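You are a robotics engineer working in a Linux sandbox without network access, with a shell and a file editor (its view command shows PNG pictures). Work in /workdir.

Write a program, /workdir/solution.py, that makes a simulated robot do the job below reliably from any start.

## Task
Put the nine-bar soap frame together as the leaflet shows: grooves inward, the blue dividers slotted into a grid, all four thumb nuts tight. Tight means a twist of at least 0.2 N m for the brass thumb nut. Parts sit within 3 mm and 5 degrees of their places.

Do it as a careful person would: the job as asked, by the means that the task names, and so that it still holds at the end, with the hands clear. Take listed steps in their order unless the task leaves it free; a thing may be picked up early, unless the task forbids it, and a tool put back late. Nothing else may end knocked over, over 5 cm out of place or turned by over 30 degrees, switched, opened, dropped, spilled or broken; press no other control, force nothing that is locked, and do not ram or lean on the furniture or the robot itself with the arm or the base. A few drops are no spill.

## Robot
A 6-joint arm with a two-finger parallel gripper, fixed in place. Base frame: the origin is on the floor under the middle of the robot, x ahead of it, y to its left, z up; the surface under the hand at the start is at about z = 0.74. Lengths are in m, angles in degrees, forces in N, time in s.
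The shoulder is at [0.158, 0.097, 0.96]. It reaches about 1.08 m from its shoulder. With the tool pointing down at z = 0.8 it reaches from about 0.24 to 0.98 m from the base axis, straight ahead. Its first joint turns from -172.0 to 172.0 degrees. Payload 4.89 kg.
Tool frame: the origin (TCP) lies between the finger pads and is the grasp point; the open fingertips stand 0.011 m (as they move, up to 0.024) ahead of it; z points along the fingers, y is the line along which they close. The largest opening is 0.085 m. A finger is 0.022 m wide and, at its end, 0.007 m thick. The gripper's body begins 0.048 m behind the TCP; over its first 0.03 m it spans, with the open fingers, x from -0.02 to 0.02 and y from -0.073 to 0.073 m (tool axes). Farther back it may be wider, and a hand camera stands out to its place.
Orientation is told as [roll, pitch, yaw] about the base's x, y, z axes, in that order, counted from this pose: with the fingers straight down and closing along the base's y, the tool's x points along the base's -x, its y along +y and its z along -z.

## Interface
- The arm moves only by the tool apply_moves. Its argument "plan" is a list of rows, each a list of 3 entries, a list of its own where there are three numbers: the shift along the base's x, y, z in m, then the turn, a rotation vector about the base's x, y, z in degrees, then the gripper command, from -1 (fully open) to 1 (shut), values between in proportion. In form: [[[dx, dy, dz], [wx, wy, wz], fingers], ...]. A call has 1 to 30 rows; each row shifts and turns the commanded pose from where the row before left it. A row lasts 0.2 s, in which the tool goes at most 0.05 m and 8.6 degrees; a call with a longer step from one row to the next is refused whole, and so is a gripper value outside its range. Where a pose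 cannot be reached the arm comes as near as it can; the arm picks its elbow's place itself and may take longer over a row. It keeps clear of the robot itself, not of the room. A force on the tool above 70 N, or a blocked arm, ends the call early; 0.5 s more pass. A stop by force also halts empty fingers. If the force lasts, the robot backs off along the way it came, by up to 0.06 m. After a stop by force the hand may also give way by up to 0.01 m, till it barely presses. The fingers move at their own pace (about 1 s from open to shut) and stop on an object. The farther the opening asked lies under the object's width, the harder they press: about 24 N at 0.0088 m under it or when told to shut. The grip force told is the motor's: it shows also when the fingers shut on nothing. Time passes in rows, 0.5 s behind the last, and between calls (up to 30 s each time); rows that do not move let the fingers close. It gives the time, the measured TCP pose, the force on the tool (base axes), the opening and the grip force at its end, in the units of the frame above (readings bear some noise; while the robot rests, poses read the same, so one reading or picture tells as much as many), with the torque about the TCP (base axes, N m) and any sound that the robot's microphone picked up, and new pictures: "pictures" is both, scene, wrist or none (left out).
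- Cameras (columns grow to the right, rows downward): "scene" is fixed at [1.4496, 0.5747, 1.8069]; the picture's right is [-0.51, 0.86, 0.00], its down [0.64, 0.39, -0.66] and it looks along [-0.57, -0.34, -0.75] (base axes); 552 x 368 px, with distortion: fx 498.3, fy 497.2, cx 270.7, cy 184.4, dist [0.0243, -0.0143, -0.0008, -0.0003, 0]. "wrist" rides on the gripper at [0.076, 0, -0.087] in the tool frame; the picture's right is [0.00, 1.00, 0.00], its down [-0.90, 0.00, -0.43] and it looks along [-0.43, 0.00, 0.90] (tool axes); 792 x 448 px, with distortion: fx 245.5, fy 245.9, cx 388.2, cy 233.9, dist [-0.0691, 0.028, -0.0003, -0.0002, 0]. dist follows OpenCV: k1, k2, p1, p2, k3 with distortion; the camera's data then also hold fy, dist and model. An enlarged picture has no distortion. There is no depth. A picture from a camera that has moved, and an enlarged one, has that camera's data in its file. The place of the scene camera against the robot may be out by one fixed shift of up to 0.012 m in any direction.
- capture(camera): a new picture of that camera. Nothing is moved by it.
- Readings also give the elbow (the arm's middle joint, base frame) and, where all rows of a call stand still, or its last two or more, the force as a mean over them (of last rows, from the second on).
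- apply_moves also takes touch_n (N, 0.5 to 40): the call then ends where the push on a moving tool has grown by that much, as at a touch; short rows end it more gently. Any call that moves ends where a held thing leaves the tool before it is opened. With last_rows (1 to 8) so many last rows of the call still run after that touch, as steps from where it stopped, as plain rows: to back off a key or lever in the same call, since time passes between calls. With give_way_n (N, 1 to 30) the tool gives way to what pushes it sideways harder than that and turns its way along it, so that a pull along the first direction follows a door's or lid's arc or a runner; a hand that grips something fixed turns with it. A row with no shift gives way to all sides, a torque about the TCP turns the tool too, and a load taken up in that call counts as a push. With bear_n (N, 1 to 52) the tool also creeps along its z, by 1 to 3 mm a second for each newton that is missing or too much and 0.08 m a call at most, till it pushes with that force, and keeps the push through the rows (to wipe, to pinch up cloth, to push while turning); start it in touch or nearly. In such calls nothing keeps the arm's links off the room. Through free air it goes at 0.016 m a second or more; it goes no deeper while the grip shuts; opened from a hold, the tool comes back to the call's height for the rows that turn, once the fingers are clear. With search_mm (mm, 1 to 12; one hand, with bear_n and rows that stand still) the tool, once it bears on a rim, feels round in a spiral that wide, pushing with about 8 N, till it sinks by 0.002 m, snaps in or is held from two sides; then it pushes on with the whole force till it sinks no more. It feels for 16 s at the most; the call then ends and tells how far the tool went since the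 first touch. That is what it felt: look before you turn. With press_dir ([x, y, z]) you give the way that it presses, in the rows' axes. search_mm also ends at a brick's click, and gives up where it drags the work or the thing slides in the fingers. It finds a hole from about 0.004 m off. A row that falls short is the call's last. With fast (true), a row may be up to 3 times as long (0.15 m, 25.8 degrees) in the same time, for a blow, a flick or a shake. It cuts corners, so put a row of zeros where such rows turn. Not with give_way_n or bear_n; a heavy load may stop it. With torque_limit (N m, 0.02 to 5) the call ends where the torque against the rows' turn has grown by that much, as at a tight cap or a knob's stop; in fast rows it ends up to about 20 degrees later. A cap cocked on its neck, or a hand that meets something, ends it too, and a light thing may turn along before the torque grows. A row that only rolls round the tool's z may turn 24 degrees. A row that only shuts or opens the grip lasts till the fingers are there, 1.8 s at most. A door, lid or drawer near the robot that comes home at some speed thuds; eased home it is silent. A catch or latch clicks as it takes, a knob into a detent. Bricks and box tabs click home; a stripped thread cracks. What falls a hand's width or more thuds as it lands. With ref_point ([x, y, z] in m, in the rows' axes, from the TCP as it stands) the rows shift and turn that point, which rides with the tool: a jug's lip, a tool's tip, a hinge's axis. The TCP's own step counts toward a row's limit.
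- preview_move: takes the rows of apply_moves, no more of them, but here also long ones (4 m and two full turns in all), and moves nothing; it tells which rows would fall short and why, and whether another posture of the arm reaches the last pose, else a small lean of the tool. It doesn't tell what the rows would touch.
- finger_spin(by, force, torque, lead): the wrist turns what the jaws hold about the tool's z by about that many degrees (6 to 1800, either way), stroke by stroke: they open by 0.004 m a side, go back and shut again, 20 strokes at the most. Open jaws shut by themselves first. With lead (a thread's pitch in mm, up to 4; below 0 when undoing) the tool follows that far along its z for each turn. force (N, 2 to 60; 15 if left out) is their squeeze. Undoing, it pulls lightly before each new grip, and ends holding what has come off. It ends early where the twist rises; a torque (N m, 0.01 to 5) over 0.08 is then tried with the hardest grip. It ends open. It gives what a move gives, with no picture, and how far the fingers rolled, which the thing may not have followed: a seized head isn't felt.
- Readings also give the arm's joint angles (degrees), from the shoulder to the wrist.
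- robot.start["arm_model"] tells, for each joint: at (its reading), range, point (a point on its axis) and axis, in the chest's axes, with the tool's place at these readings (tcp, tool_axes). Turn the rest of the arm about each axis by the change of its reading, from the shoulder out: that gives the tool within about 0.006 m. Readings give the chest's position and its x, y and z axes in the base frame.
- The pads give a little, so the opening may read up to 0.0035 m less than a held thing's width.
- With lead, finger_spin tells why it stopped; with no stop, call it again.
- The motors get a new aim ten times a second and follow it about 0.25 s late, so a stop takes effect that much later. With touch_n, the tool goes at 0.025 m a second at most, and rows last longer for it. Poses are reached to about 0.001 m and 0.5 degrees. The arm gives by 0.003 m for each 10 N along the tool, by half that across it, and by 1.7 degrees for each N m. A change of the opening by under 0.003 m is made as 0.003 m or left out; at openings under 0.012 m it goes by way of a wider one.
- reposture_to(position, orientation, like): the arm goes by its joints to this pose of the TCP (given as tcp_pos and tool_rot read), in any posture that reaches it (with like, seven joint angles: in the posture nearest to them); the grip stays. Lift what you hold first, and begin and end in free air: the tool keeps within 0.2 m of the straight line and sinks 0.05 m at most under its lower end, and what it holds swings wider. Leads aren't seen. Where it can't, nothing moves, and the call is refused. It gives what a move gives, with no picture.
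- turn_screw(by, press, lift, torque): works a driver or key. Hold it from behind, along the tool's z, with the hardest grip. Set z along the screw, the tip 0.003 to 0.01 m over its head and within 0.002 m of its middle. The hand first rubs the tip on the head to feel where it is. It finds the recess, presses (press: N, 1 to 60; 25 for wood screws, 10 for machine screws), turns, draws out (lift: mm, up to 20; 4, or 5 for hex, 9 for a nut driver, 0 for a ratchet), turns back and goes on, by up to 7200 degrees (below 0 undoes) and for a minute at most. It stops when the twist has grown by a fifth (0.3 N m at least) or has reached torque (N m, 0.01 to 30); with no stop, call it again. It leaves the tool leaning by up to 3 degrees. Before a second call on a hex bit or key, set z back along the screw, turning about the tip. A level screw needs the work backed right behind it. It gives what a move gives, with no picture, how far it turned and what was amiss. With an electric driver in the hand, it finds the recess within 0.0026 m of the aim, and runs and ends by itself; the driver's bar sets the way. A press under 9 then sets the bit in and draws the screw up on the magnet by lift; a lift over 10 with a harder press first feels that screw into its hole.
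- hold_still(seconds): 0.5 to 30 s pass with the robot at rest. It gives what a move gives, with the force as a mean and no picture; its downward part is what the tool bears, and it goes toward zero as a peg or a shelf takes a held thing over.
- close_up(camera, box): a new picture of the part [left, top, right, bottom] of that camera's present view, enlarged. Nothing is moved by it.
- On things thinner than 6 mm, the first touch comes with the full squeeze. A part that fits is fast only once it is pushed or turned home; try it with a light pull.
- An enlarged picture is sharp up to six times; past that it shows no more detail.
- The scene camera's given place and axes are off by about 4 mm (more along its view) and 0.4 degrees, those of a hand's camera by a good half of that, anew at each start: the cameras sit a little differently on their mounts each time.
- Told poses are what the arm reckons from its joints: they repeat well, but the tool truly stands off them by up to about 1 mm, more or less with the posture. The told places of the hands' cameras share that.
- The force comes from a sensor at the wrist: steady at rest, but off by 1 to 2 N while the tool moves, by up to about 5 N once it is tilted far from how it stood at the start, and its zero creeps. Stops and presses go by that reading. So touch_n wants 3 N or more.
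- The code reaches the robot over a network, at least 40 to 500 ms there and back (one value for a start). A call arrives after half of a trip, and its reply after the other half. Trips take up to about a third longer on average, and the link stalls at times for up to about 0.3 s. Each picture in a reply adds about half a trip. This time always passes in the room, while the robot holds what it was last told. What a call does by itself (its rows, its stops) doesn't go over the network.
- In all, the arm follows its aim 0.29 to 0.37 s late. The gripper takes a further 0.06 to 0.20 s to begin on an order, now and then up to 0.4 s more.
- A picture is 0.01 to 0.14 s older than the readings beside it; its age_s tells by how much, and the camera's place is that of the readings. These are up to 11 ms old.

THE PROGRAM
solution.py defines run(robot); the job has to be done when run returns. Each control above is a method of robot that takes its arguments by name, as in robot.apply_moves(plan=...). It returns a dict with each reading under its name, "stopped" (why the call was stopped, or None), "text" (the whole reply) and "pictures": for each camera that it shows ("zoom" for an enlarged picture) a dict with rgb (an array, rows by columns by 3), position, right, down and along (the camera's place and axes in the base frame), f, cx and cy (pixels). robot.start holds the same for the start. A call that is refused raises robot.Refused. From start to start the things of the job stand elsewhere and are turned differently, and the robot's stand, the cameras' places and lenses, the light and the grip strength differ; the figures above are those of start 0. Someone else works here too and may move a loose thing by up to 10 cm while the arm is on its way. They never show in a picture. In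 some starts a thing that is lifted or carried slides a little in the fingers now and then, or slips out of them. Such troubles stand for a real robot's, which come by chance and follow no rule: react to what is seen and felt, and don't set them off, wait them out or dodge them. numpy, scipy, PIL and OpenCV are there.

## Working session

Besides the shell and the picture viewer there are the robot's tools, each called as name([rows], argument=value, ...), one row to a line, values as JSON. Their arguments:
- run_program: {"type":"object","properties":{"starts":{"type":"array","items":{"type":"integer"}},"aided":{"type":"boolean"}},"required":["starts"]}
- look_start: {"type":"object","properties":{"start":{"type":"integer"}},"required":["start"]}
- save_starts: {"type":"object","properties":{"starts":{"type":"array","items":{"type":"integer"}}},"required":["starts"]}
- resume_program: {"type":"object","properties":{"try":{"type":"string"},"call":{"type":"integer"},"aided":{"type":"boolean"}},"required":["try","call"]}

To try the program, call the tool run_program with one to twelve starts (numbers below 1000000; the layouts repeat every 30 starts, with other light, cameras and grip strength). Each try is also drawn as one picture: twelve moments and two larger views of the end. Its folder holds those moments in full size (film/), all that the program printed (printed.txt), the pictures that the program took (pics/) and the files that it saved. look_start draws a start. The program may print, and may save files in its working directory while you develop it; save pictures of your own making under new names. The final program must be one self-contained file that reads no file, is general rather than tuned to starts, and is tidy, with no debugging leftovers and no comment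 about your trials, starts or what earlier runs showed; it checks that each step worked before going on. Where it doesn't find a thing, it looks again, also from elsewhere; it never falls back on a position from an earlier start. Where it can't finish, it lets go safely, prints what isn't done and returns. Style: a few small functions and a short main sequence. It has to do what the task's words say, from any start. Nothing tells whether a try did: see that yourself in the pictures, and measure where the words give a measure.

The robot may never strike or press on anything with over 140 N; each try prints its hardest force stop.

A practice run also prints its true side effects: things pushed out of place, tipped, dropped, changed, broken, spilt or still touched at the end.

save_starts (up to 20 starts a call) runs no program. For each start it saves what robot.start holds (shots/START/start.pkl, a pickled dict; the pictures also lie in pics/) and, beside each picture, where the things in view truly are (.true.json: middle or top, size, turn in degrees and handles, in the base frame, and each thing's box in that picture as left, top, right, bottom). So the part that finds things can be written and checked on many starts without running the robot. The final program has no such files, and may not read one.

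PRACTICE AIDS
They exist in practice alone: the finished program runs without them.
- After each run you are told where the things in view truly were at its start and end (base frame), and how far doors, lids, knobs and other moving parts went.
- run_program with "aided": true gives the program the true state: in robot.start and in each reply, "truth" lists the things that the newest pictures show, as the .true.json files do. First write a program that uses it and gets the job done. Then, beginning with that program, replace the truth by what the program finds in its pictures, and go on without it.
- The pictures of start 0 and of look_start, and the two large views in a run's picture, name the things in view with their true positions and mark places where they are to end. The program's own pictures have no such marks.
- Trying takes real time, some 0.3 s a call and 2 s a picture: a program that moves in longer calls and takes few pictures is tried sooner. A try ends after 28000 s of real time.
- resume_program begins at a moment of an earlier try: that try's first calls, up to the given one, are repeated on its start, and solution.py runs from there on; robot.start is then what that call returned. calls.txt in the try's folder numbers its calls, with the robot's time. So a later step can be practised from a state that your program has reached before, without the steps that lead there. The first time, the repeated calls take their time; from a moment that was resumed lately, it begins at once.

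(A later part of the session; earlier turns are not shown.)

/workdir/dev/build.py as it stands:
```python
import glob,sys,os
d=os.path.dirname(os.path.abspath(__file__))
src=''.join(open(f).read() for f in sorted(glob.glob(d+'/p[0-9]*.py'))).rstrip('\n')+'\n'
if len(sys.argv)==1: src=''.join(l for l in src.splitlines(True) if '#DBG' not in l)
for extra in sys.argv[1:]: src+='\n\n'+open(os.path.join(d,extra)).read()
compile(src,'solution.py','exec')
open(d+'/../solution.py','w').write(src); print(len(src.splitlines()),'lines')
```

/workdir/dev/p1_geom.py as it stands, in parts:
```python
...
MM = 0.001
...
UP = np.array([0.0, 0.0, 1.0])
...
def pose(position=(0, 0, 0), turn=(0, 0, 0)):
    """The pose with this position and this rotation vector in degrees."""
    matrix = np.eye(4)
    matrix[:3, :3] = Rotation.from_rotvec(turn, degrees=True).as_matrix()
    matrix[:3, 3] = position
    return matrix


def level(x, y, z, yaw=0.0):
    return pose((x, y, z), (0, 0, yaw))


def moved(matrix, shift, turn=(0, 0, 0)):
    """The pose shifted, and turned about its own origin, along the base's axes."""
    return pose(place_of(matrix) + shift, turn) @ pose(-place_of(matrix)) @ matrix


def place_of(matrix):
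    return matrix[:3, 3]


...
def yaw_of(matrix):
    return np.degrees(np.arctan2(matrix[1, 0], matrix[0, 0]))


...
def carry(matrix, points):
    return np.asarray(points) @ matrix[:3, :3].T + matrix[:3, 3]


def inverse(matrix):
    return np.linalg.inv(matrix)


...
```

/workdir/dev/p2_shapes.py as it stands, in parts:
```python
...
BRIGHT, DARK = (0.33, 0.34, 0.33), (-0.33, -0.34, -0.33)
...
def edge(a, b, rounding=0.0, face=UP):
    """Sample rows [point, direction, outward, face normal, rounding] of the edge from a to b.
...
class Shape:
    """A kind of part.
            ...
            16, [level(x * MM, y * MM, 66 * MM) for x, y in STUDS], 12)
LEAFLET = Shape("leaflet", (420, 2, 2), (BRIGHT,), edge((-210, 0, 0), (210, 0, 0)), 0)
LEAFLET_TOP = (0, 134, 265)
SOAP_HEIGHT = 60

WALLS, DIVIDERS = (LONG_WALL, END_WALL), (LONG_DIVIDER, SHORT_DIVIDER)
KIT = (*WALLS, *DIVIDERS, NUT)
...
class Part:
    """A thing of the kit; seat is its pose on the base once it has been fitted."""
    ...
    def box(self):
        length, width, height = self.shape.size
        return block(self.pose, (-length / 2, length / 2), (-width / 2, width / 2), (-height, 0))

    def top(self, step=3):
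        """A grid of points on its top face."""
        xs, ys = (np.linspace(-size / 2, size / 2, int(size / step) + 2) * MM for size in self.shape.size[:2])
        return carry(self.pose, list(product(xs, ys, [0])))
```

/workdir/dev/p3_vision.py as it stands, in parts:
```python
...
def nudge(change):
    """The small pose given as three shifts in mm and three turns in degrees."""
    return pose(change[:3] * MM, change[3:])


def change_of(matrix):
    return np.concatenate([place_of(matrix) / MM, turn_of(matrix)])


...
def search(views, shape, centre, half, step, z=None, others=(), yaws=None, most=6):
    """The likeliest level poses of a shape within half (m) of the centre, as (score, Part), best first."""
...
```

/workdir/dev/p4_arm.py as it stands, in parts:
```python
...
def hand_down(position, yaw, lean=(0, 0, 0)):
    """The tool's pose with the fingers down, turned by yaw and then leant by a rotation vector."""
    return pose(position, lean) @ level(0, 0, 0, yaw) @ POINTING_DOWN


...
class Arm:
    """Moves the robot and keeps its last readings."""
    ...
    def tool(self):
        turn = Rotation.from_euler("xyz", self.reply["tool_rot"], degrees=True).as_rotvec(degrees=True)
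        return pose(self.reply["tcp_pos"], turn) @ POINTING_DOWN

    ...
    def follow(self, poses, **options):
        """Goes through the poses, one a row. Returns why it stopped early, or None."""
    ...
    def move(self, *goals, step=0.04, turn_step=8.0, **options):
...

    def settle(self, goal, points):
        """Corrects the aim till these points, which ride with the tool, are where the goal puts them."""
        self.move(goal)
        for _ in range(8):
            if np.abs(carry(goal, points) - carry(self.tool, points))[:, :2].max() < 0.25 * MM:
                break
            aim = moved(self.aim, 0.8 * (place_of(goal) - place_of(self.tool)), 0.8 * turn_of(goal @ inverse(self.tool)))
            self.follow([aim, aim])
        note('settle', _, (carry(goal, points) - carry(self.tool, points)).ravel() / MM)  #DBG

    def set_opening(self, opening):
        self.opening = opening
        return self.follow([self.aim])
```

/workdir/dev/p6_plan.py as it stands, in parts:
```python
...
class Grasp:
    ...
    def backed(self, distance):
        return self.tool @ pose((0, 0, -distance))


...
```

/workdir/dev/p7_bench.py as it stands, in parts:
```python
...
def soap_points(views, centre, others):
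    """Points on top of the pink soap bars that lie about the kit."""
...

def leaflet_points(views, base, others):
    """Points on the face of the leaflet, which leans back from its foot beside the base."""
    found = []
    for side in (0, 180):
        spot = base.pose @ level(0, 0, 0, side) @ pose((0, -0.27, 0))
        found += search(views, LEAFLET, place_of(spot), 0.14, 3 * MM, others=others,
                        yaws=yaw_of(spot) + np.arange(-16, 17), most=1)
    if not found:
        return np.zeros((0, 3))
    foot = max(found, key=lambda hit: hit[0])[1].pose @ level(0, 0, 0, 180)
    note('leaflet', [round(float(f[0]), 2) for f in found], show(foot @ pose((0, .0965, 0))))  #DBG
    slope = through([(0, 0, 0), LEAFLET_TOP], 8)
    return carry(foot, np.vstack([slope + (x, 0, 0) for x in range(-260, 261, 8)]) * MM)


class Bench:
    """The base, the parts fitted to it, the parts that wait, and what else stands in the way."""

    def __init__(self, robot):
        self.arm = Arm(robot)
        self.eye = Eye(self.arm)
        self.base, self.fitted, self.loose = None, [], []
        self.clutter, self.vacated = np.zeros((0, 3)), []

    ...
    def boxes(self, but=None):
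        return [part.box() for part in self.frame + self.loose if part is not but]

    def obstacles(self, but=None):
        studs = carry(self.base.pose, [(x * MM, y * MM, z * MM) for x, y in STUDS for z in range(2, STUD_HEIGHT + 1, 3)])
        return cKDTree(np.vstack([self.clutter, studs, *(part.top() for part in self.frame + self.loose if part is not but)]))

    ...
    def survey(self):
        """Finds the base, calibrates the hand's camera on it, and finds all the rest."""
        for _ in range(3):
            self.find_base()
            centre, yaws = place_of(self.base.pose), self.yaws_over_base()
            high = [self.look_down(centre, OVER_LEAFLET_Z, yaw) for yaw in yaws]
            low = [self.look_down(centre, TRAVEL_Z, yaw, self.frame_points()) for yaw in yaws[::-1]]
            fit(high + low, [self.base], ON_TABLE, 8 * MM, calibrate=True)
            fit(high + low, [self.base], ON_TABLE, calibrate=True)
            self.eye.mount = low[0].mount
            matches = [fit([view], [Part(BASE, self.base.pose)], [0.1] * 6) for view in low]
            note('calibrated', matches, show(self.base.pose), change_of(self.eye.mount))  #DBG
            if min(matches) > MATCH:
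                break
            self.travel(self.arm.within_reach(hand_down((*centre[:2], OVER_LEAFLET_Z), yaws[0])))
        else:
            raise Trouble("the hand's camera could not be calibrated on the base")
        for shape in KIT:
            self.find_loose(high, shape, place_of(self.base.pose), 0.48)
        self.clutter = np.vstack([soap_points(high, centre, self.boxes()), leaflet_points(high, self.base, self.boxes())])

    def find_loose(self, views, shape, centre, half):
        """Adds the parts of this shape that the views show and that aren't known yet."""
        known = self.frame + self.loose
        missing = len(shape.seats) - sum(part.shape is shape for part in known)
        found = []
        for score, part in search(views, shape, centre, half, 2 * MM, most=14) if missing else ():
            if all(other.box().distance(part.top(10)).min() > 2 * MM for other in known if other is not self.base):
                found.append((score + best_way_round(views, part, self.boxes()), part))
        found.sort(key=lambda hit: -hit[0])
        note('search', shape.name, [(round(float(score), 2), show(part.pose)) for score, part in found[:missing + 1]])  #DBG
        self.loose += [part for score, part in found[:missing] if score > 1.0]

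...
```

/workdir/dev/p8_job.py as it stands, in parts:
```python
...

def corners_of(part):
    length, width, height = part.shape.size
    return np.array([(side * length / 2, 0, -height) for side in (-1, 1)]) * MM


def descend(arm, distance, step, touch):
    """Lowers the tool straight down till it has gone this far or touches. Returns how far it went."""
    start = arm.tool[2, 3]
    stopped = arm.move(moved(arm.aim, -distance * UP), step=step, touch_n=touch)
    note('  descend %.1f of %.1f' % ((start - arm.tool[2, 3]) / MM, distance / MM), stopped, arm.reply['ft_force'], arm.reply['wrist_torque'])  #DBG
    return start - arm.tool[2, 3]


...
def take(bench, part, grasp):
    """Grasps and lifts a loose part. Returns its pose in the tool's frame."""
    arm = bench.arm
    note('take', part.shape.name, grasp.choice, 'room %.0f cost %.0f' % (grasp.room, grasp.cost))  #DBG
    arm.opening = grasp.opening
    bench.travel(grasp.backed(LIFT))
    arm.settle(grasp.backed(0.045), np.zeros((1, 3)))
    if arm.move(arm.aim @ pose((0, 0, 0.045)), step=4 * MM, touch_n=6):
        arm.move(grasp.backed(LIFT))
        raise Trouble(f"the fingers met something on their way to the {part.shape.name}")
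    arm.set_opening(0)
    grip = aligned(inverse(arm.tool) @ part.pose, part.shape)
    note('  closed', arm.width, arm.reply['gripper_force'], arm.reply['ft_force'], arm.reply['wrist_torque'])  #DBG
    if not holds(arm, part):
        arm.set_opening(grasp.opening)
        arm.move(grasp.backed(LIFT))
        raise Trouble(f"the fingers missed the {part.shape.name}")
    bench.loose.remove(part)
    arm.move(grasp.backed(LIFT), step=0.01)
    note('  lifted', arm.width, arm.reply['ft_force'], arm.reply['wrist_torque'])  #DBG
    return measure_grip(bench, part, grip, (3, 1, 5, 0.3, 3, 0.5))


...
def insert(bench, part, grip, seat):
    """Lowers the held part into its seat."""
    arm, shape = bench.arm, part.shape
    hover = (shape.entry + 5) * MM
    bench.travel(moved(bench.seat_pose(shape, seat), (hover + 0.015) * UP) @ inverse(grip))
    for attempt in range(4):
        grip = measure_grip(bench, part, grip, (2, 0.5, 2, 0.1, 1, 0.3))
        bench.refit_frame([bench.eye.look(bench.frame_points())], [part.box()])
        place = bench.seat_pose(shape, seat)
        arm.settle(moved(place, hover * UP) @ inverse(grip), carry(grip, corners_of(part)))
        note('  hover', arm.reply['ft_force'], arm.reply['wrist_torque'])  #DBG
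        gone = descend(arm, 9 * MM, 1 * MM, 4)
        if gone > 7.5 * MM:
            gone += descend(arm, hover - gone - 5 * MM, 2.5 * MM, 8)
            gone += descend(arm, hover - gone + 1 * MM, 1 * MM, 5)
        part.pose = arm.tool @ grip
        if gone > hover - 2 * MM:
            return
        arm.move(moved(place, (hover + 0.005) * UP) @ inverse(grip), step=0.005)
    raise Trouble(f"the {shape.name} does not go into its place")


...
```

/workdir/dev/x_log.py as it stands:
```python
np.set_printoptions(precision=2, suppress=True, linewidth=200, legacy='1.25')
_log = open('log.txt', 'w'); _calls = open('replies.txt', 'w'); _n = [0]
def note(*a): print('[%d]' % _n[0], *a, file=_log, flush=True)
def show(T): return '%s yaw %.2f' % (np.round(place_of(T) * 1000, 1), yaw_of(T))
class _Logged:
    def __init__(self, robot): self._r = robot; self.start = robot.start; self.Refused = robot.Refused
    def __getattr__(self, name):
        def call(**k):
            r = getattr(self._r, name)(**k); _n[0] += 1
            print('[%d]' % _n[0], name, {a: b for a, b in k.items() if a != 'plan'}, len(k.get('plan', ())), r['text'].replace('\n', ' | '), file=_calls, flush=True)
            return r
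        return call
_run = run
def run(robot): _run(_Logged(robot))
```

run_program(starts=[19])

```text
start 19: the program ran to its end; ended at 56 s after 48 calls; force stops 0; side effects: none; picture: runs/010_start19/film.png
truly, at the start (base frame, m): frame base middle [0.646, 0.278, 0.779], turned -45.0 degrees; long wall middle [0.518, 0.419, 0.765], turned -138.0 degrees; end wall middle [0.627, 0.571, 0.765], turned 129.0 degrees; long divider strip middle [0.754, 0.08, 0.78], turned 48.0 degrees; short divider strip middle [0.804, 0.035, 0.78], turned 48.0 degrees; long wall middle [0.451, 0.439, 0.765], turned -131.0 degrees; end wall middle [0.755, 0.402, 0.765], turned 112.0 degrees; long divider strip middle [0.779, 0.057, 0.78], turned 48.0 degrees; short divider strip middle [0.829, 0.013, 0.78], turned 48.0 degrees; brass thumb nut middle [0.426, 0.558, 0.748], turned 115.0 degrees; brass thumb nut middle [0.465, 0.27, 0.748], turned 160.0 degrees; brass thumb nut middle [0.586, 0.127, 0.748], turned -153.0 degrees; brass thumb nut middle [0.639, 0.056, 0.748], turned -47.0 degrees
truly, at the end (base frame, m): frame base middle [0.646, 0.278, 0.779], turned -45.0 degrees; long wall middle [0.518, 0.419, 0.765], turned -138.0 degrees; end wall middle [0.627, 0.571, 0.765], turned 129.0 degrees; long divider strip middle [0.754, 0.08, 0.78], turned 48.0 degrees; short divider strip middle [0.804, 0.035, 0.78], turned 48.0 degrees; long wall middle [0.451, 0.439, 0.765], turned -131.0 degrees; end wall middle [0.755, 0.402, 0.765], turned 112.0 degrees; long divider strip middle [0.779, 0.057, 0.78], turned 48.0 degrees; short divider strip middle [0.829, 0.013, 0.78], turned 48.0 degrees; brass thumb nut middle [0.426, 0.558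, 0.748], turned 115.0 degrees; brass thumb nut middle [0.465, 0.27, 0.748], turned 160.0 degrees; brass thumb nut middle [0.586, 0.127, 0.748], turned -153.0 degrees; brass thumb nut middle [0.639, 0.056, 0.748], turned -47.0 degrees; divider holder middle [0.792, 0.046, 0.752], turned -42.0 degrees
```

```bash
cd /workdir/runs/010_start19; cut -c1-200 log.txt; grep reposture replies.txt | head -1 | cut -c1-700
```

```text
[2] at [619.8 200.4 999.9] [0.0, 0.1, 29.9] [6.7, 14.9, 0.0, 94.2, 109.0, 90.1, -23.2] 4.2
[3] x+.2 [ 619.4  200.  1000.1] [-0.1, 0.2, 30.1] [6.7, 14.9, 0.0, 94.3, 109.0, 90.1, -23.5] 5.2
[4] x+.2 [ 620.2  200.6 1000.1] [-0.1, 0.2, 30.2] [6.7, 15.0, 0.0, 94.1, 109.0, 90.1, -23.4] 6.1
[5] x+.2 [621.1 199.7 999.8] [-0.1, 0.2, 30.2] [6.6, 15.0, 0.0, 94.0, 109.0, 90.1, -23.5] 7.0
[6] x+.2 [621.  199.8 999.8] [-0.1, 0.2, 30.2] [6.6, 15.0, 0.0, 94.0, 109.0, 90.1, -23.5] 8.0
[7] x+.2 [621.  199.8 999.8] [-0.1, 0.2, 30.2] [6.6, 15.0, 0.0, 94.0, 109.0, 90.1, -23.5] 8.9
[8] x+.2 [621.  199.8 999.8] [-0.1, 0.2, 30.2] [6.6, 15.0, 0.0, 94.0, 109.0, 90.1, -23.5] 9.8
[9] x+.2 [621.  199.8 999.8] [-0.1, 0.2, 30.2] [6.6, 15.0, 0.0, 94.0, 109.0, 90.1, -23.5] 10.8
[10] x+.2 [621.8 200.3 999.9] [-0.1, 0.2, 30.2] [6.7, 15.2, 0.0, 93.9, 108.9, 90.1, -23.5] 11.7
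[11] x+.2 [621.8 200.3 999.9] [-0.1, 0.2, 30.2] [6.7, 15.2, 0.0, 93.9, 108.9, 90.1, -23.5] 12.7
[12] x+.2 [621.8 200.2 999.9] [-0.1, 0.2, 30.2] [6.7, 15.2, 0.0, 93.9, 108.9, 90.1, -23.5] 13.6
[13] x+.2 [621.8 200.3 999.9] [-0.1, 0.2, 30.2] [6.7, 15.2, 0.0, 93.9, 108.9, 90.1, -23.5] 14.5
[14] x+.2 [ 622.6  199.4 1000. ] [0.0, 0.2, 30.2] [6.6, 15.2, 0.0, 93.8, 108.9, 90.1, -23.6] 15.4
[15] yaw+.1 [ 622.6  199.4 1000. ] [-0.1, 0.2, 30.2] [6.6, 15.2, 0.0, 93.8, 108.9, 90.1, -23.6] 16.4
[16] yaw+.1 [ 622.6  199.4 1000. ] [-0.1, 0.2, 30.2] [6.6, 15.2, 0.0, 93.8, 108.9, 90.1, -23.6] 17.3
[17] yaw+.1 [ 622.6  199.4 1000. ] [-0.1, 0.2, 30.2] [6.6, 15.2, 0.0, 93.8, 108.9, 90.1, -23.6] 18.3
[18] yaw+.1 [ 622.6  199.4 1000. ] [-0.1, 0.2, 30.2] [6.6, 15.2, 0.0, 93.8, 108.9, 90.1, -23.6] 19.2
[19] yaw+.1 [ 622.6  199.4 1000.1] [-0.1, 0.2, 30.7] [6.6, 15.2, 0.0, 93.8, 108.9, 90.1, -24.1] 20.1
[20] yaw+.1 [ 622.6  199.4 1000.1] [-0.1, 0.2, 30.7] [6.6, 15.2, 0.0, 93.8, 108.9, 90.1, -24.1] 21.1
[21] yaw+.1 [ 622.6  199.4 1000.1] [-0.1, 0.2, 30.7] [6.6, 15.2, 0.0, 93.8, 108.9, 90.1, -24.1] 22.0
[22] yaw+.1 [ 622.6  199.4 1000.1] [-0.1, 0.2, 30.7] [6.6, 15.2, 0.0, 93.8, 108.9, 90.1, -24.1] 22.9
[23] yaw+.1 [ 622.6  199.4 1000.1] [-0.1, 0.2, 30.7] [6.6, 15.2, 0.0, 93.8, 108.9, 90.1, -24.1] 23.9
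[24] yaw+.1 [ 622.6  199.4 1000.1] [-0.1, 0.1, 31.1] [6.6, 15.2, 0.0, 93.8, 108.9, 90.1, -24.5] 24.8
[25] yaw+.1 [ 622.6  199.4 1000.1] [-0.1, 0.1, 31.2] [6.6, 15.2, 0.0, 93.8, 108.9, 90.1, -24.6] 25.7
[26] yaw+.1 [ 622.6  199.4 1000.1] [-0.1, 0.1, 31.2] [6.6, 15.2, 0.0, 93.8, 108.9, 90.1, -24.6] 26.7
[27] roll+.1 [ 622.6  199.4 1000.1] [-0.1, 0.1, 31.2] [6.6, 15.2, 0.0, 93.8, 108.9, 90.1, -24.6] 27.6
[28] roll+.1 [ 622.6  199.4 1000.1] [-0.1, 0.1, 31.2] [6.6, 15.2, 0.0, 93.8, 108.9, 90.1, -24.6] 28.5
[29] roll+.1 [ 622.5  199.4 1000. ] [0.5, -0.3, 31.1] [6.3, 15.0, 0.0, 94.1, 109.2, 89.4, -24.8] 29.5
[30] roll+.1 [ 622.6  199.5 1000. ] [0.5, -0.3, 31.2] [6.3, 15.0, 0.0, 94.1, 109.2, 89.4, -24.8] 30.4
[31] roll+.1 [ 622.6  199.5 1000. ] [0.5, -0.3, 31.2] [6.3, 15.0, 0.0, 94.1, 109.2, 89.4, -24.8] 31.3
[32] roll+.1 [ 622.6  199.5 1000. ] [0.5, -0.3, 31.2] [6.3, 15.0, 0.0, 94.1, 109.2, 89.4, -24.8] 32.2
[33] roll+.1 [ 622.6  199.5 1000. ] [0.5, -0.3, 31.2] [6.3, 15.0, 0.0, 94.1, 109.2, 89.4, -24.8] 33.2
[34] y+3.3 [ 622.4  203.4 1000.1] [0.5, -0.3, 31.2] [6.7, 15.2, 0.0, 93.9, 109.2, 89.5, -24.4] 34.1
[35] z-3.4 [622.3 203.3 996.7] [0.5, -0.3, 31.2] [6.7, 15.3, 0.0, 94.2, 109.6, 89.4, -24.5] 35.0
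[36] yaw+2.3 [622.4 203.3 996.9] [0.5, -0.3, 33.4] [6.7, 15.4, 0.0, 94.2, 109.6, 89.4, -26.7] 36.0
[37] repost (0.6203, 0.2007, 1.0) (0, 0, 30.2) [ 620.3  200.8 1000.4] [-0.1, 0.1, 30.2] [6.7, 15.0, 0.0, 94.0, 109.0, 90.1, -23.4] 37.0
[38]   still [ 620.3  200.8 1000.2] [0.0, 0.2, 30.2] [6.7, 15.0, 0.0, 94.0, 108.9, 90.1, -23.5] 38.1
[39]   down20 [620.4 200.6 979.8] [0.0, 0.2, 30.2] [6.7, 16.0, 0.0, 95.9, 111.8, 90.1, -23.5] 40.9
[40] repost (0.6206, 0.2004, 1.0) (0, 0, 30.3) [ 620.7  200.8 1000.3] [-0.1, 0.1, 30.2] [6.7, 15.0, 0.0, 94.0, 109.0, 90.1, -23.5] 41.9
[41]   still [ 620.6  200.8 1000. ] [0.0, 0.2, 30.2] [6.7, 15.0, 0.0, 94.0, 108.9, 90.1, -23.5] 43.0
[42]   down20 [620.5 200.6 980.5] [0.0, 0.2, 30.2] [6.7, 16.0, 0.0, 95.9, 111.7, 90.1, -23.5] 45.7
[43] repost (0.6204, 0.2002, 1.0002) (0.1, 0.2, 30.4) [ 620.8  200.6 1000.2] [-0.1, 0.1, 30.2] [6.7, 15.0, 0.0, 94.0, 109.0, 90.1, -23.5] 46.7
[44]   still [620.7 200.6 999.9] [0.0, 0.2, 30.2] [6.7, 15.1, 0.0, 94.0, 109.0, 90.1, -23.5] 47.9
[45]   down20 [620.5 200.3 980.1] [0.0, 0.2, 30.2] [6.7, 16.0, 0.0, 95.9, 111.7, 90.1, -23.5] 50.6
[46] repost (0.6304, 0.2002, 1.0002) (0, 0, 35.15) [ 630.9  200.3 1000.3] [-0.1, 0.1, 35.0] [6.6, 16.3, 0.0, 92.4, 108.6, 90.1, -28.5] 51.6
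[47]   still [ 630.9  200.3 1000.3] [-0.1, 0.1, 35.0] [6.6, 16.3, 0.0, 92.4, 108.6, 90.1, -28.4] 52.7
[48]   down20 [630.7 199.9 980.4] [-0.1, 0.1, 35.0] [6.6, 17.2, 0.0, 94.3, 111.4, 90.1, -28.5] 55.5
[37] reposture_to {'position': [0.6203, 0.2007, 1.0], 'orientation': [0, 0, 30.2], 'like': [6.7, 15.4, 0.0, 94.2, 109.6, 89.4, -26.7]} 0 time_s: 37.0 | tcp_pos: [0.6203, 0.2008, 1.0004] | tool_rot: [-0.1, 0.1, 30.2] | ft_force: [-0.2, -0.6, 0.1] | wrist_torque: [0.12, -0.04, 0.0] | grip_width: 0.0851 | gripper_force: 0.1 | joint angles: [6.7, 15.0, 0.0, 94.0, 109.0, 90.1, -23.4] | elbow: [0.1691, 0.0199, 1.3699] | chest position: [0.0001, -0.0, 0.9601] | chest axes: [[1.0, 0.0, 0.0], [0.0, 1.0, 0.0], [0.0, 0.0, 1.0]]
```

```bash
cd /workdir/dev
cat > x_q.py <<'EOF'
def run(robot):
    robot=_Logged(robot); arm=Arm(robot); arm.opening=.02
    arm.move(moved(arm.aim,(0,0,.05))); rng=np.random.default_rng(1)
    err=lambda g:change_of(inverse(g)@arm.tool)
    for name,sh,tu in (('a',(2.5,2.5,-5),1.2),('b',(5,5,-8),2.4),('c',(8,8,-10),4)):
        E=[]
        for k in range(8):
            g=hand_down((rng.uniform(.55,.7),rng.uniform(.1,.3),rng.uniform(.95,.97)),rng.uniform(-60,100))
            arm.move(g); e=[err(g)]
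            for i in range(3):
                aim=arm.aim if i<2 else arm.aim@inverse(arm.tool)@g
                away=aim@pose(np.array(sh)*MM,(tu,tu,tu))
                arm.follow([away,away,aim,aim]); e.append(err(g))
            arm.move(moved(arm.aim,(0,0,-.05)),step=.002,touch_n=8); e.append(err(moved(g,(0,0,-.05))))
            E.append(e)
        E=np.array(E); note(name,'mean\n',E.mean(0),'\nsd\n',E.std(0),'\n',E[0],'\n',E[1])
EOF
python3 build.py x_log.py x_q.py
```

```text
1113 lines
```

run_program(starts=[19])

```text
start 19: the program ran to its end; ended at 324 s after 121 calls; force stops 0; side effects: none; picture: runs/011_start19/film.png
truly, at the start (base frame, m): frame base middle [0.646, 0.278, 0.779], turned -45.0 degrees; long wall middle [0.518, 0.419, 0.765], turned -138.0 degrees; end wall middle [0.627, 0.571, 0.765], turned 129.0 degrees; long divider strip middle [0.754, 0.08, 0.78], turned 48.0 degrees; short divider strip middle [0.804, 0.035, 0.78], turned 48.0 degrees; long wall middle [0.451, 0.439, 0.765], turned -131.0 degrees; end wall middle [0.755, 0.402, 0.765], turned 112.0 degrees; long divider strip middle [0.779, 0.057, 0.78], turned 48.0 degrees; short divider strip middle [0.829, 0.013, 0.78], turned 48.0 degrees; brass thumb nut middle [0.426, 0.558, 0.748], turned 115.0 degrees; brass thumb nut middle [0.465, 0.27, 0.748], turned 160.0 degrees; brass thumb nut middle [0.586, 0.127, 0.748], turned -153.0 degrees; brass thumb nut middle [0.639, 0.056, 0.748], turned -47.0 degrees
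truly, at the end (base frame, m): frame base middle [0.646, 0.278, 0.779], turned -45.0 degrees; long wall middle [0.518, 0.419, 0.765], turned -138.0 degrees; end wall middle [0.627, 0.571, 0.765], turned 129.0 degrees; long divider strip middle [0.754, 0.08, 0.78], turned 48.0 degrees; short divider strip middle [0.804, 0.035, 0.78], turned 48.0 degrees; long wall middle [0.451, 0.439, 0.765], turned -131.0 degrees; end wall middle [0.755, 0.402, 0.765], turned 112.0 degrees; long divider strip middle [0.779, 0.057, 0.78], turned 48.0 degrees; short divider strip middle [0.829, 0.013, 0.78], turned 48.0 degrees; brass thumb nut middle [0.426, 0.558, 0.748], turned 115.0 degrees; brass thumb nut middle [0.465, 0.27, 0.748], turned 160.0 degrees; brass thumb nut middle [0.586, 0.127, 0.748], turned -153.0 degrees; brass thumb nut middle [0.639, 0.056, 0.748], turned -47.0 degrees; divider holder middle [0.792, 0.046, 0.752], turned -42.0 degrees
```

```bash
cd /workdir/runs/011_start19; cut -c1-200 log.txt
```

```text
[41] a mean
 [[ 0.2  -0.02 -0.24 -0.06  0.01  0.01]
 [ 0.17 -0.15 -0.44  0.04 -0.05  0.01]
 [ 0.23 -0.13 -0.4   0.09 -0.02  0.09]
 [-0.22  0.09  0.1  -0.08 -0.06 -0.03]
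 [-0.26  0.1   0.34 -0.06 -0.06 -0.01]] 
sd
 [[0.33 0.31 0.16 0.13 0.13 0.12]
 [0.24 0.34 0.2  0.17 0.14 0.12]
 [0.18 0.3  0.21 0.11 0.15 0.08]
 [0.27 0.36 0.44 0.18 0.17 0.14]
 [0.32 0.46 0.34 0.17 0.17 0.14]] 
 [[-0.42  0.26 -0.12  0.1  -0.1  -0.22]
 [-0.11  0.07 -0.12 -0.   -0.3  -0.12]
 [ 0.09  0.18 -0.32  0.1  -0.2   0.08]
 [ 0.09  0.08 -0.22 -0.1   0.2   0.18]
 [ 0.12 -0.82 -0.12 -0.1   0.2   0.18]] 
 [[-0.21 -0.19 -0.45 -0.2   0.1  -0.03]
 [-0.22 -0.09 -0.35 -0.    0.1   0.07]
 [ 0.08 -0.06 -0.25  0.    0.    0.17]
 [-0.17  0.42 -0.55 -0.   -0.   -0.33]
 [ 0.25  0.26  0.25 -0.   -0.   -0.33]]
[81] b mean
 [[ 0.09 -0.12  0.06 -0.05  0.    0.01]
 [ 0.16 -0.11 -0.12 -0.   -0.01  0.03]
 [ 0.2  -0.12 -0.17  0.01 -0.02  0.01]
 [-0.12  0.1  -0.22 -0.01 -0.    0.03]
 [-0.37 -0.05 -0.18 -0.01  0.    0.05]] 
sd
 [[0.21 0.2  0.27 0.15 0.1  0.1 ]
 [0.25 0.27 0.2  0.07 0.15 0.11]
 [0.21 0.26 0.26 0.13 0.11 0.08]
 [0.36 0.44 0.22 0.14 0.22 0.11]
 [0.3  0.22 0.34 0.14 0.22 0.12]] 
 [[-0.26  0.14  0.06 -0.1  -0.1  -0.13]
 [-0.16  0.13 -0.04 -0.1  -0.2  -0.03]
 [ 0.06  0.42 -0.64 -0.1  -0.    0.07]
 [ 0.22 -0.29  0.16  0.    0.    0.07]
 [ 0.31 -0.39 -0.14  0.    0.    0.07]] 
 [[ 0.26 -0.49 -0.01  0.    0.    0.08]
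 [ 0.4  -0.5  -0.31  0.   -0.1   0.08]
 [-0.09 -0.39 -0.01 -0.2   0.1  -0.12]
 [ 0.29 -0.07 -0.31  0.3  -0.3   0.08]
 [-0.19  0.05 -0.61  0.3  -0.3   0.18]]
[121] c mean
 [[-0.02 -0.12 -0.23 -0.05  0.04 -0.05]
 [ 0.   -0.13 -0.19 -0.   -0.04  0.07]
 [-0.06 -0.01 -0.29  0.01 -0.05  0.1 ]
 [ 0.01 -0.02 -0.08 -0.01  0.05 -0.1 ]
 [ 0.12  0.1   0.11  0.    0.05 -0.11]] 
sd
 [[0.19 0.23 0.31 0.12 0.15 0.1 ]
 [0.22 0.36 0.34 0.11 0.16 0.18]
 [0.36 0.3  0.28 0.13 0.15 0.1 ]
 [0.47 0.36 0.3  0.13 0.1  0.16]
 [0.46 0.36 0.19 0.14 0.1  0.18]] 
 [[ 0.3   0.17 -0.4  -0.   -0.1  -0.01]
 [-0.25  0.48 -0.4   0.   -0.1   0.09]
 [-0.12  0.33 -0.3   0.1  -0.1   0.29]
 [ 0.43 -0.12 -0.1  -0.1   0.1  -0.41]
 [ 0.06 -0.31  0.4  -0.1   0.1  -0.41]] 
 [[ 0.04  0.08 -0.29 -0.1   0.1  -0.15]
 [ 0.27 -0.68 -0.49  0.   -0.2   0.25]
 [ 0.62 -0.47 -0.69 -0.2  -0.2   0.05]
 [-0.71  0.48 -0.39  0.1   0.1  -0.25]
 [-0.8   0.76  0.21  0.2   0.1  -0.35]]
```

```bash
cd /workdir/dev && cat > x_q.py <<'EOF'
def run(robot):
    robot=_Logged(robot); arm=Arm(robot); arm.opening=.02
    arm.move(moved(arm.aim,(0,0,.05))); rng=np.random.default_rng(1)
    g=hand_down((.65,.25,.95),40); arm.move(g)
    err=lambda:change_of(inverse(arm.aim)@arm.tool)
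    for k in (5,3,0,1):
        for size in ((1.3,2.3,3.3,6.3) if k>2 else (2.6,4.6,6.6,12.6)):
            E=[]
            for i in range(6):
                c=np.zeros(6); c[k]=(size+rng.uniform(0,.5))*(i%2==0)
                arm.follow([g@nudge(c)]); E.append(err())
            E=np.array(E); note('axis',k,'size',size,E[:,k],'others ptp',np.ptp(E,axis=0))
    for size in (1.3,2.3):
        E=[]
        for i in range(8):
            c=np.array([2,2,2,1,1,1])*(size+rng.uniform(0,.5))*(i%2==0)
            arm.follow([g@nudge(c)]); E.append(err())
        note('all',size,'\n',np.array(E).T)
    for i in range(3): arm.follow([g]); note(err())
EOF
python3 build.py x_log.py x_q.py
```

```text
1116 lines
```

run_program(starts=[19])

```text
start 19: the program ran to its end; ended at 112 s after 117 calls; force stops 0; side effects: none; picture: runs/012_start19/film.png
truly, at the start (base frame, m): frame base middle [0.646, 0.278, 0.779], turned -45.0 degrees; long wall middle [0.518, 0.419, 0.765], turned -138.0 degrees; end wall middle [0.627, 0.571, 0.765], turned 129.0 degrees; long divider strip middle [0.754, 0.08, 0.78], turned 48.0 degrees; short divider strip middle [0.804, 0.035, 0.78], turned 48.0 degrees; long wall middle [0.451, 0.439, 0.765], turned -131.0 degrees; end wall middle [0.755, 0.402, 0.765], turned 112.0 degrees; long divider strip middle [0.779, 0.057, 0.78], turned 48.0 degrees; short divider strip middle [0.829, 0.013, 0.78], turned 48.0 degrees; brass thumb nut middle [0.426, 0.558, 0.748], turned 115.0 degrees; brass thumb nut middle [0.465, 0.27, 0.748], turned 160.0 degrees; brass thumb nut middle [0.586, 0.127, 0.748], turned -153.0 degrees; brass thumb nut middle [0.639, 0.056, 0.748], turned -47.0 degrees
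truly, at the end (base frame, m): frame base middle [0.646, 0.278, 0.779], turned -45.0 degrees; long wall middle [0.518, 0.419, 0.765], turned -138.0 degrees; end wall middle [0.627, 0.571, 0.765], turned 129.0 degrees; long divider strip middle [0.754, 0.08, 0.78], turned 48.0 degrees; short divider strip middle [0.804, 0.035, 0.78], turned 48.0 degrees; long wall middle [0.451, 0.439, 0.765], turned -131.0 degrees; end wall middle [0.755, 0.402, 0.765], turned 112.0 degrees; long divider strip middle [0.779, 0.057, 0.78], turned 48.0 degrees; short divider strip middle [0.829, 0.013, 0.78], turned 48.0 degrees; brass thumb nut middle [0.426, 0.558, 0.748], turned 115.0 degrees; brass thumb nut middle [0.465, 0.27, 0.748], turned 160.0 degrees; brass thumb nut middle [0.586, 0.127, 0.748], turned -153.0 degrees; brass thumb nut middle [0.639, 0.056, 0.748], turned -47.0 degrees; divider holder middle [0.792, 0.046, 0.752], turned -42.0 degrees; leaflet middle [0.836, 0.595, 0.873], turned -40.0 degrees
```

```bash
cd /workdir/runs/012_start19; cut -c1-200 log.txt
```

```text
[8] axis 5 size 1.3 [-0.06  0.   -0.07  0.3  -0.16  0.1 ] others ptp [0.28 0.08 0.   0.2  0.   0.46]
[14] axis 5 size 2.3 [0.09 0.   0.03 0.1  0.12 0.1 ] others ptp [0.07 0.09 0.1  0.1  0.   0.12]
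[20] axis 5 size 3.3 [-0.06  0.    0.15  0.2   0.03  0.2 ] others ptp [0.07 0.08 0.1  0.   0.   0.26]
[26] axis 5 size 6.3 [ 0.    0.    0.22  0.1  -0.14 -0.1 ] others ptp [1.06 0.21 0.3  0.   0.   0.36]
[32] axis 3 size 1.3 [-0.18  0.1  -0.07 -0.1   0.02 -0.2 ] others ptp [0.17 0.35 0.1  0.3  0.11 0.1 ]
[38] axis 3 size 2.3 [ 0.04  0.    0.09  0.   -0.21  0.2 ] others ptp [0.64 0.68 0.6  0.41 0.2  0.09]
[44] axis 3 size 3.3 [-0.02  0.2   0.08  0.1   0.08  0.  ] others ptp [0.4  1.1  0.75 0.22 0.3  0.11]
[50] axis 3 size 6.3 [ 0.    0.   -0.22  0.    0.05  0.1 ] others ptp [0.58 0.44 0.68 0.32 0.12 0.11]
[56] axis 0 size 2.6 [ 0.23 -0.13  0.18  0.15 -0.54  0.04] others ptp [0.77 0.29 0.6  0.   0.1  0.  ]
[62] axis 0 size 4.6 [-0.2   0.46 -0.4   0.47 -0.31 -0.31] others ptp [0.87 1.22 0.8  0.   0.1  0.  ]
[68] axis 0 size 6.6 [-0.33 -0.09 -0.55 -0.    0.4   0.13] others ptp [0.95 0.67 0.4  0.   0.1  0.  ]
[74] axis 0 size 12.6 [-0.25  0.32 -0.02 -0.08 -0.17 -0.09] others ptp [0.58 0.41 0.7  0.1  0.1  0.  ]
[80] axis 1 size 2.6 [ 0.1  -0.23  0.02 -0.23 -0.06 -0.28] others ptp [0.54 0.38 0.3  0.1  0.   0.  ]
[86] axis 1 size 4.6 [ 0.25 -0.01 -0.55  0.14 -0.56 -0.06] others ptp [0.62 0.82 0.3  0.1  0.   0.  ]
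[92] axis 1 size 6.6 [-0.4   0.08 -0.34 -0.01 -0.55  0.14] others ptp [0.74 0.69 0.3  0.1  0.1  0.1 ]
[98] axis 1 size 12.6 [-0.37 -0.13 -0.15 -0.21  0.05  0.36] others ptp [0.37 0.73 0.9  0.1  0.1  0.1 ]
[106] all 1.3 
 [[ 0.23  0.09  0.31  0.5   0.01 -0.37 -0.21  0.26]
 [ 0.04  0.21 -0.54  0.03 -0.01 -0.18 -0.21 -0.31]
 [-0.4  -0.2  -0.48 -0.2  -0.4  -0.3  -0.9  -0.3 ]
 [ 0.02 -0.1  -0.01  0.1   0.05  0.2  -0.06  0.3 ]
 [ 0.07 -0.1   0.13 -0.    0.1  -0.   -0.11 -0.  ]
 [ 0.23 -0.    0.19  0.1   0.14  0.1  -0.05  0.1 ]]
[114] all 2.3 
 [[ 0.21 -0.06  0.34 -0.02  0.42 -0.21  0.04  0.23]
 [-0.11  0.08  0.38 -0.28  0.28  0.09 -0.71  0.19]
 [-0.29 -0.2  -0.   -0.   -0.4  -0.4   0.33 -0.1 ]
 [-0.16  0.    0.17 -0.2   0.13  0.    0.12 -0.1 ]
 [-0.04 -0.1  -0.01 -0.1  -0.02 -0.2  -0.07 -0.  ]
 [-0.06 -0.1  -0.03 -0.2   0.03 -0.1   0.02  0.1 ]]
[115] [ 0.45  0.24 -0.2  -0.1  -0.    0.1 ]
[116] [ 0.38  0.32 -0.2  -0.1  -0.    0.1 ]
[117] [ 0.45  0.24 -0.2  -0.1  -0.    0.1 ]
```

```bash
cd /workdir/dev && python3 - <<'EOF'
s=open('p4_arm.py').read()
i=s.index('    def settle('); j=s.index('    def set_opening')
s=s[:i]+'''    def settle(self, goal, tolerance=(0.2, 0.2, 1.0, 0.11, 0.11, 0.11)):
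        """Brings the tool to the goal within the tolerance (mm and degrees, in its own axes).

        The motors make no step under 1 mm or half a degree, and so each move ends a little off, by
        chance. An axis that is off is stepped away and back till it lands well; the others stay put.
        """
        self.move(goal)
        for attempt in range(24):
            off = change_of(inverse(goal) @ self.tool)
            wrong = np.abs(off) > np.multiply(tolerance, 1 + attempt / 24)
            if not wrong.any():
                break
            aim = self.aim @ nudge(-0.3 * off * wrong)
            away = aim @ nudge(np.multiply(wrong, (2, 2, -2, 1.1, 1.1, 1.1)) * (1 + attempt * 0.13 % 0.5))
            self.follow([moved(away, 4 * MM * wrong[4] * UP), aim, aim, aim])
        note('settle', attempt, off)  #DBG

'''+s[j:]
open('p4_arm.py','w').write(s)

s=open('p2_shapes.py').read()
s=s.replace('''LEAFLET = Shape("leaflet", (420, 2, 2), (BRIGHT,), edge((-210, 0, 0), (210, 0, 0)), 0)
LEAFLET_TOP = (0, 134, 265)
SOAP_HEIGHT = 60
''','''LEAFLET_FOOT = Shape("leaflet's foot", (420, 2, 2), (BRIGHT,), edge((-210, 0, 0), (210, 0, 0)), 0)
LEAFLET = Shape("leaflet", (500, 297, 2), (), None, 0)
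LEAFLET_SLOPE, SOAP_HEIGHT = 63, 60
''')
open('p2_shapes.py','w').write(s)

s=open('p7_bench.py').read()
i=s.index('def leaflet_points'); j=s.index('class Bench')
s=s[:i]+'''def find_leaflet(views, base):
    """The leaflet's face, which leans back from its foot beside the base, in a list; or an empty list."""
    found = []
    for side in (0, 180):
        spot = base.pose @ level(0, 0, 0, side) @ pose((0, 0.28, 0))
        found += search(views, LEAFLET_FOOT, place_of(spot), 0.15, 3 * MM, others=[base.box()],
                        yaws=yaw_of(spot) + np.arange(-16, 17), most=1)
    found.sort(key=lambda hit: -hit[0])
    note('leaflet', [(round(float(f[0]), 2), show(f[1].pose @ pose((0, .0965, 0)))) for f in found])  #DBG
    face = pose(turn=(LEAFLET_SLOPE, 0, 0)) @ pose((0, LEAFLET.size[1] * MM / 2, 0))
    return [Part(LEAFLET, foot.pose @ face) for _, foot in found[:1]]


'''+s[j:]
s=s.replace("self.clutter, self.vacated = np.zeros((0, 3)), []","self.leaflet, self.soap, self.vacated = [], np.zeros((0, 3)), []")
s=s.replace('''        return cKDTree(np.vstack([self.clutter, studs, *(part.top() for part in self.frame + self.loose if part is not but)]))''','''        tops = [part.top() for part in self.frame + self.loose + self.leaflet if part is not but]
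        return cKDTree(np.vstack([self.soap, studs, *tops]))''')
s=s.replace('''        for shape in KIT:
            self.find_loose(high, shape, place_of(self.base.pose), 0.48)
        self.clutter = np.vstack([soap_points(high, centre, self.boxes()), leaflet_points(high, self.base, self.boxes())])
''','''        self.leaflet = find_leaflet(high, self.base)
        for shape in KIT:
            self.find_loose(high, shape, centre, 0.48)
        self.soap = soap_points(high, centre, self.boxes())
''')
s=s.replace("search(views, shape, centre, half, 2 * MM, most=14) if missing","search(views, shape, centre, half, 2 * MM, others=screen, most=14) if missing").replace("        found = []\n        for score, part in search(views, shape","        found, screen = [], [part.box() for part in self.leaflet]\n        for score, part in search(views, shape")
open('p7_bench.py','w').write(s)

s=open('p8_job.py').read()
i=s.index('def corners_of'); j=s.index('def descend')
s=s[:i]+s[j:]
s=s.replace("arm.settle(grasp.backed(0.045), np.zeros((1, 3)))","arm.settle(grasp.backed(0.045), (0.6, 0.3, 1.0, 0.3, 0.3, 0.2))")
s=s.replace("@ inverse(grip), carry(grip, corners_of(part)))","@ inverse(grip))")
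s=s.replace("        arm.move(moved(place, (hover + 0.005) * UP) @ inverse(grip), step=0.005)\n","        arm.move(moved(arm.aim, (gone + 0.005) * UP), step=0.005)\n")
s=s.replace("    note('  descend %.1f of %.1f' % ((start - arm.tool[2, 3]) / MM, distance / MM), stopped, arm.reply['ft_force'], arm.reply['wrist_torque'])  #DBG","    note('  descend %.1f of %.1f' % ((start - arm.tool[2, 3]) / MM, distance / MM), stopped and stopped[:18], arm.reply['ft_force'], arm.reply['wrist_torque'], change_of(inverse(first) @ arm.tool))  #DBG").replace("    start = arm.tool[2, 3]\n","    start = arm.tool[2, 3]\n    first = arm.tool  #DBG\n")
open('p8_job.py','w').write(s)
EOF
python3 build.py x_log.py
```

```text
1098 lines
```

run_program(starts=[19])

```text
start 19: the program ran to its end; ended at 110 s after 53 calls; force stops 0; side effects: bm long1 is still touched; picture: runs/013_start19/film.png
truly, at the start (base frame, m): frame base middle [0.646, 0.278, 0.779], turned -45.0 degrees; long wall middle [0.518, 0.419, 0.765], turned -138.0 degrees; end wall middle [0.627, 0.571, 0.765], turned 129.0 degrees; long divider strip middle [0.754, 0.08, 0.78], turned 48.0 degrees; short divider strip middle [0.804, 0.035, 0.78], turned 48.0 degrees; long wall middle [0.451, 0.439, 0.765], turned -131.0 degrees; end wall middle [0.755, 0.402, 0.765], turned 112.0 degrees; long divider strip middle [0.779, 0.057, 0.78], turned 48.0 degrees; short divider strip middle [0.829, 0.013, 0.78], turned 48.0 degrees; brass thumb nut middle [0.426, 0.558, 0.748], turned 115.0 degrees; brass thumb nut middle [0.465, 0.27, 0.748], turned 160.0 degrees; brass thumb nut middle [0.586, 0.127, 0.748], turned -153.0 degrees; brass thumb nut middle [0.639, 0.056, 0.748], turned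 -47.0 degrees
truly, at the end (base frame, m): frame base middle [0.646, 0.278, 0.779], turned -45.0 degrees; long wall middle [0.518, 0.419, 0.765], turned -138.0 degrees; end wall middle [0.627, 0.571, 0.765], turned 129.0 degrees; long divider strip middle [0.754, 0.08, 0.78], turned 48.0 degrees; short divider strip middle [0.804, 0.035, 0.78], turned 48.0 degrees; long wall middle [0.584, 0.215, 0.853], turned -45.0 degrees; end wall middle [0.755, 0.402, 0.765], turned 112.0 degrees; long divider strip middle [0.779, 0.057, 0.78], turned 48.0 degrees; short divider strip middle [0.829, 0.013, 0.78], turned 48.0 degrees; brass thumb nut middle [0.426, 0.558, 0.748], turned 115.0 degrees; brass thumb nut middle [0.465, 0.27, 0.748], turned 160.0 degrees; brass thumb nut middle [0.586, 0.127, 0.748], turned -153.0 degrees; brass thumb nut middle [0.639, 0.056, 0.748], turned -47.0 degrees; divider holder middle [0.792, 0.046, 0.752], turned -42.0 degrees; leaflet middle [0.836, 0.595, 0.873], turned -40.0 degrees
Not done: the long wall does not go into its place
```

```bash
cd /workdir/runs/013_start19; grep -v -E "search|^\[[0-9]+\]     " log.txt | cut -c1-200
```

```text
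[16] calibrated [0.9696969696969697, 0.9166666666666666, 0.9696969696969697] [646.7 276.7 756. ] yaw 134.78 [-1.24 -0.59 -2.17 -0.14  0.11  0.03]
[16] leaflet [(0.88, '[844.7 592.7 740. ] yaw -40.22'), (0.62, '[484.4 155.5 740. ] yaw 134.78')]
[18] relocate long wall 0.93 [451.8 437.9 790. ] yaw -130.92 [ 0.46 -0.35  0.   -0.   -0.   -0.28]
[18] take long wall (0, 0, 0, 0) room 13 cost 0
[20] settle 0 [-0.07  0.28 -0.1  -0.    0.2  -0.02]
[22]   closed 0.0199 42.4 [0.0, -0.4, 0.9] [0.25, -0.12, 0.04]
[23]   lifted 0.0199 [0.5, -0.9, -2.4] [0.13, 0.07, 0.01]
[24] grip 1.0 [ 0.14 -0.71 -0.65  0.03  0.01 -0.16] now [ 0.44 -0.71 -9.05] width 19.9
[26] grip 1.0 [ 0.09 -0.06 -0.22  0.03  0.07 -0.03] now [ 0.35 -0.77 -8.82] width 19.9
[27] frame 0.98 [-0.23  0.45 -0.01  0.    0.    0.09]
[30] settle 2 [-0.14 -0.    0.07 -0.06  0.08 -0.04]
[30]   hover [-0.3, -0.7, -2.3] [0.12, -0.06, -0.01]
[31]   descend 6.7 of 9.0 stopped in row 10: [-0.7, -0.1, -2.4] [0.05, -0.05, 0.02] [-0.02  0.57  6.7  -0.   -0.    0.  ]
[33] grip 1.0 [-0.   -0.02 -0.07  0.01  0.1  -0.02] now [ 0.36 -0.79 -8.76] width 19.9
[34] frame 0.98 [-0.28 -0.2   0.    0.    0.    0.  ]
[37] settle 2 [-0.06  0.13  0.34 -0.07  0.09 -0.01]
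[37]   hover [-1.0, -0.4, -2.2] [0.06, -0.16, -0.01]
[38]   descend 6.1 of 9.0 stopped in row 9:  [-0.2, -0.5, -2.2] [0.1, -0.04, 0.0] [-0.08 -0.07  6.1   0.    0.   -0.  ]
[40] grip 1.0 [ 0.01 -0.02 -0.02  0.06 -0.03 -0.01] now [ 0.35 -0.81 -8.73] width 19.9
[41] frame 0.98 [-0.04  0.05 -0.    0.    0.    0.01]
[44] settle 2 [ 0.04 -0.18  0.26 -0.03 -0.04  0.  ]
[44]   hover [-0.2, -0.4, -1.9] [0.09, -0.04, 0.01]
[45]   descend 6.8 of 9.0 stopped in row 10: [-1.3, 0.6, -2.1] [0.03, -0.08, 0.01] [ 0.49  0.08  6.8   0.   -0.   -0.  ]
[47] grip 1.0 [ 0.03  0.03 -0.08 -0.02  0.05  0.01] now [ 0.32 -0.78 -8.65] width 19.9
[48] frame 0.98 [ 0.15  0.15 -0.    0.    0.    0.05]
[51] settle 2 [-0.06 -0.01 -0.05 -0.01  0.02  0.04]
[51]   hover [0.1, 0.0, -1.8] [0.02, 0.01, 0.0]
[52]   descend 6.9 of 9.0 stopped in row 10: [-1.1, 0.3, -2.3] [0.11, -0.02, 0.02] [ 0.42  0.01  6.9   0.   -0.   -0.  ]
```

```bash
cd /workdir/dev && cat > x_q.py <<'EOF'
def run(robot):
    robot=_Logged(robot); 
    arm=Arm.__new__(Arm); arm.robot=robot; arm.reply=robot.start; arm.shoulder=np.array([.06,0,.96]); arm.aim=arm.tool; arm.opening=0
    g=arm.tool
    for dx,dy in [(0,0),(0,.5),(0,1),(0,1.5),(0,2),(0,-.5),(0,-1),(0,-1.5),(0,-2),(.5,0),(1,0),(1.5,0),(-.5,0),(-1,0),(-1.5,0)]:
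        goal=g@pose((dx*MM,dy*MM,0)); arm.settle(goal); z=arm.tool[2,3]; o=change_of(inverse(g)@arm.tool)
        out=[]
        for k in range(2):
            arm.move(moved(arm.aim,(0,0,-.007 if k==0 else -.002)),step=.001); arm.follow([arm.aim]*3)
            out+=[round((z-arm.tool[2,3])/MM,1),np.array(arm.reply['ft_force'])@g[:3,:3],np.array(arm.reply['wrist_torque'])@g[:3,:3]]
        note('T',o[[0,1,5]],*out,change_of(inverse(g)@arm.tool)[[0,1,5]])
        arm.move(moved(arm.aim,(0,0,.009)))
EOF
python3 build.py x_log.py x_q.py
```

```text
1112 lines
```

resume_program(try="013_start19", call=51)

```text
start 19: the program ran to its end; ended at 327 s after 146 calls; force stops 0; side effects: bm long1 is still touched; picture: runs/014_start19/film.png
truly, at the start (base frame, m): frame base middle [0.646, 0.278, 0.779], turned -45.0 degrees; long wall middle [0.518, 0.419, 0.765], turned -138.0 degrees; end wall middle [0.627, 0.571, 0.765], turned 129.0 degrees; long divider strip middle [0.754, 0.08, 0.78], turned 48.0 degrees; short divider strip middle [0.804, 0.035, 0.78], turned 48.0 degrees; long wall middle [0.451, 0.439, 0.765], turned -131.0 degrees; end wall middle [0.755, 0.402, 0.765], turned 112.0 degrees; long divider strip middle [0.779, 0.057, 0.78], turned 48.0 degrees; short divider strip middle [0.829, 0.013, 0.78], turned 48.0 degrees; brass thumb nut middle [0.426, 0.558, 0.748], turned 115.0 degrees; brass thumb nut middle [0.465, 0.27, 0.748], turned 160.0 degrees; brass thumb nut middle [0.586, 0.127, 0.748], turned -153.0 degrees; brass thumb nut middle [0.639, 0.056, 0.748], turned -47.0 degrees
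truly, at the end (base frame, m): frame base middle [0.646, 0.278, 0.779], turned -45.0 degrees; long wall middle [0.518, 0.419, 0.765], turned -138.0 degrees; end wall middle [0.627, 0.571, 0.765], turned 129.0 degrees; long divider strip middle [0.754, 0.08, 0.78], turned 48.0 degrees; short divider strip middle [0.804, 0.035, 0.78], turned 48.0 degrees; long wall middle [0.585, 0.214, 0.849], turned -45.0 degrees; end wall middle [0.755, 0.402, 0.765], turned 112.0 degrees; long divider strip middle [0.779, 0.057, 0.78], turned 48.0 degrees; short divider strip middle [0.829, 0.013, 0.78], turned 48.0 degrees; brass thumb nut middle [0.465, 0.27, 0.748], turned 160.0 degrees; brass thumb nut middle [0.586, 0.127, 0.748], turned -153.0 degrees; brass thumb nut middle [0.639, 0.056, 0.748], turned -47.0 degrees; divider holder middle [0.792, 0.046, 0.752], turned -42.0 degrees
```

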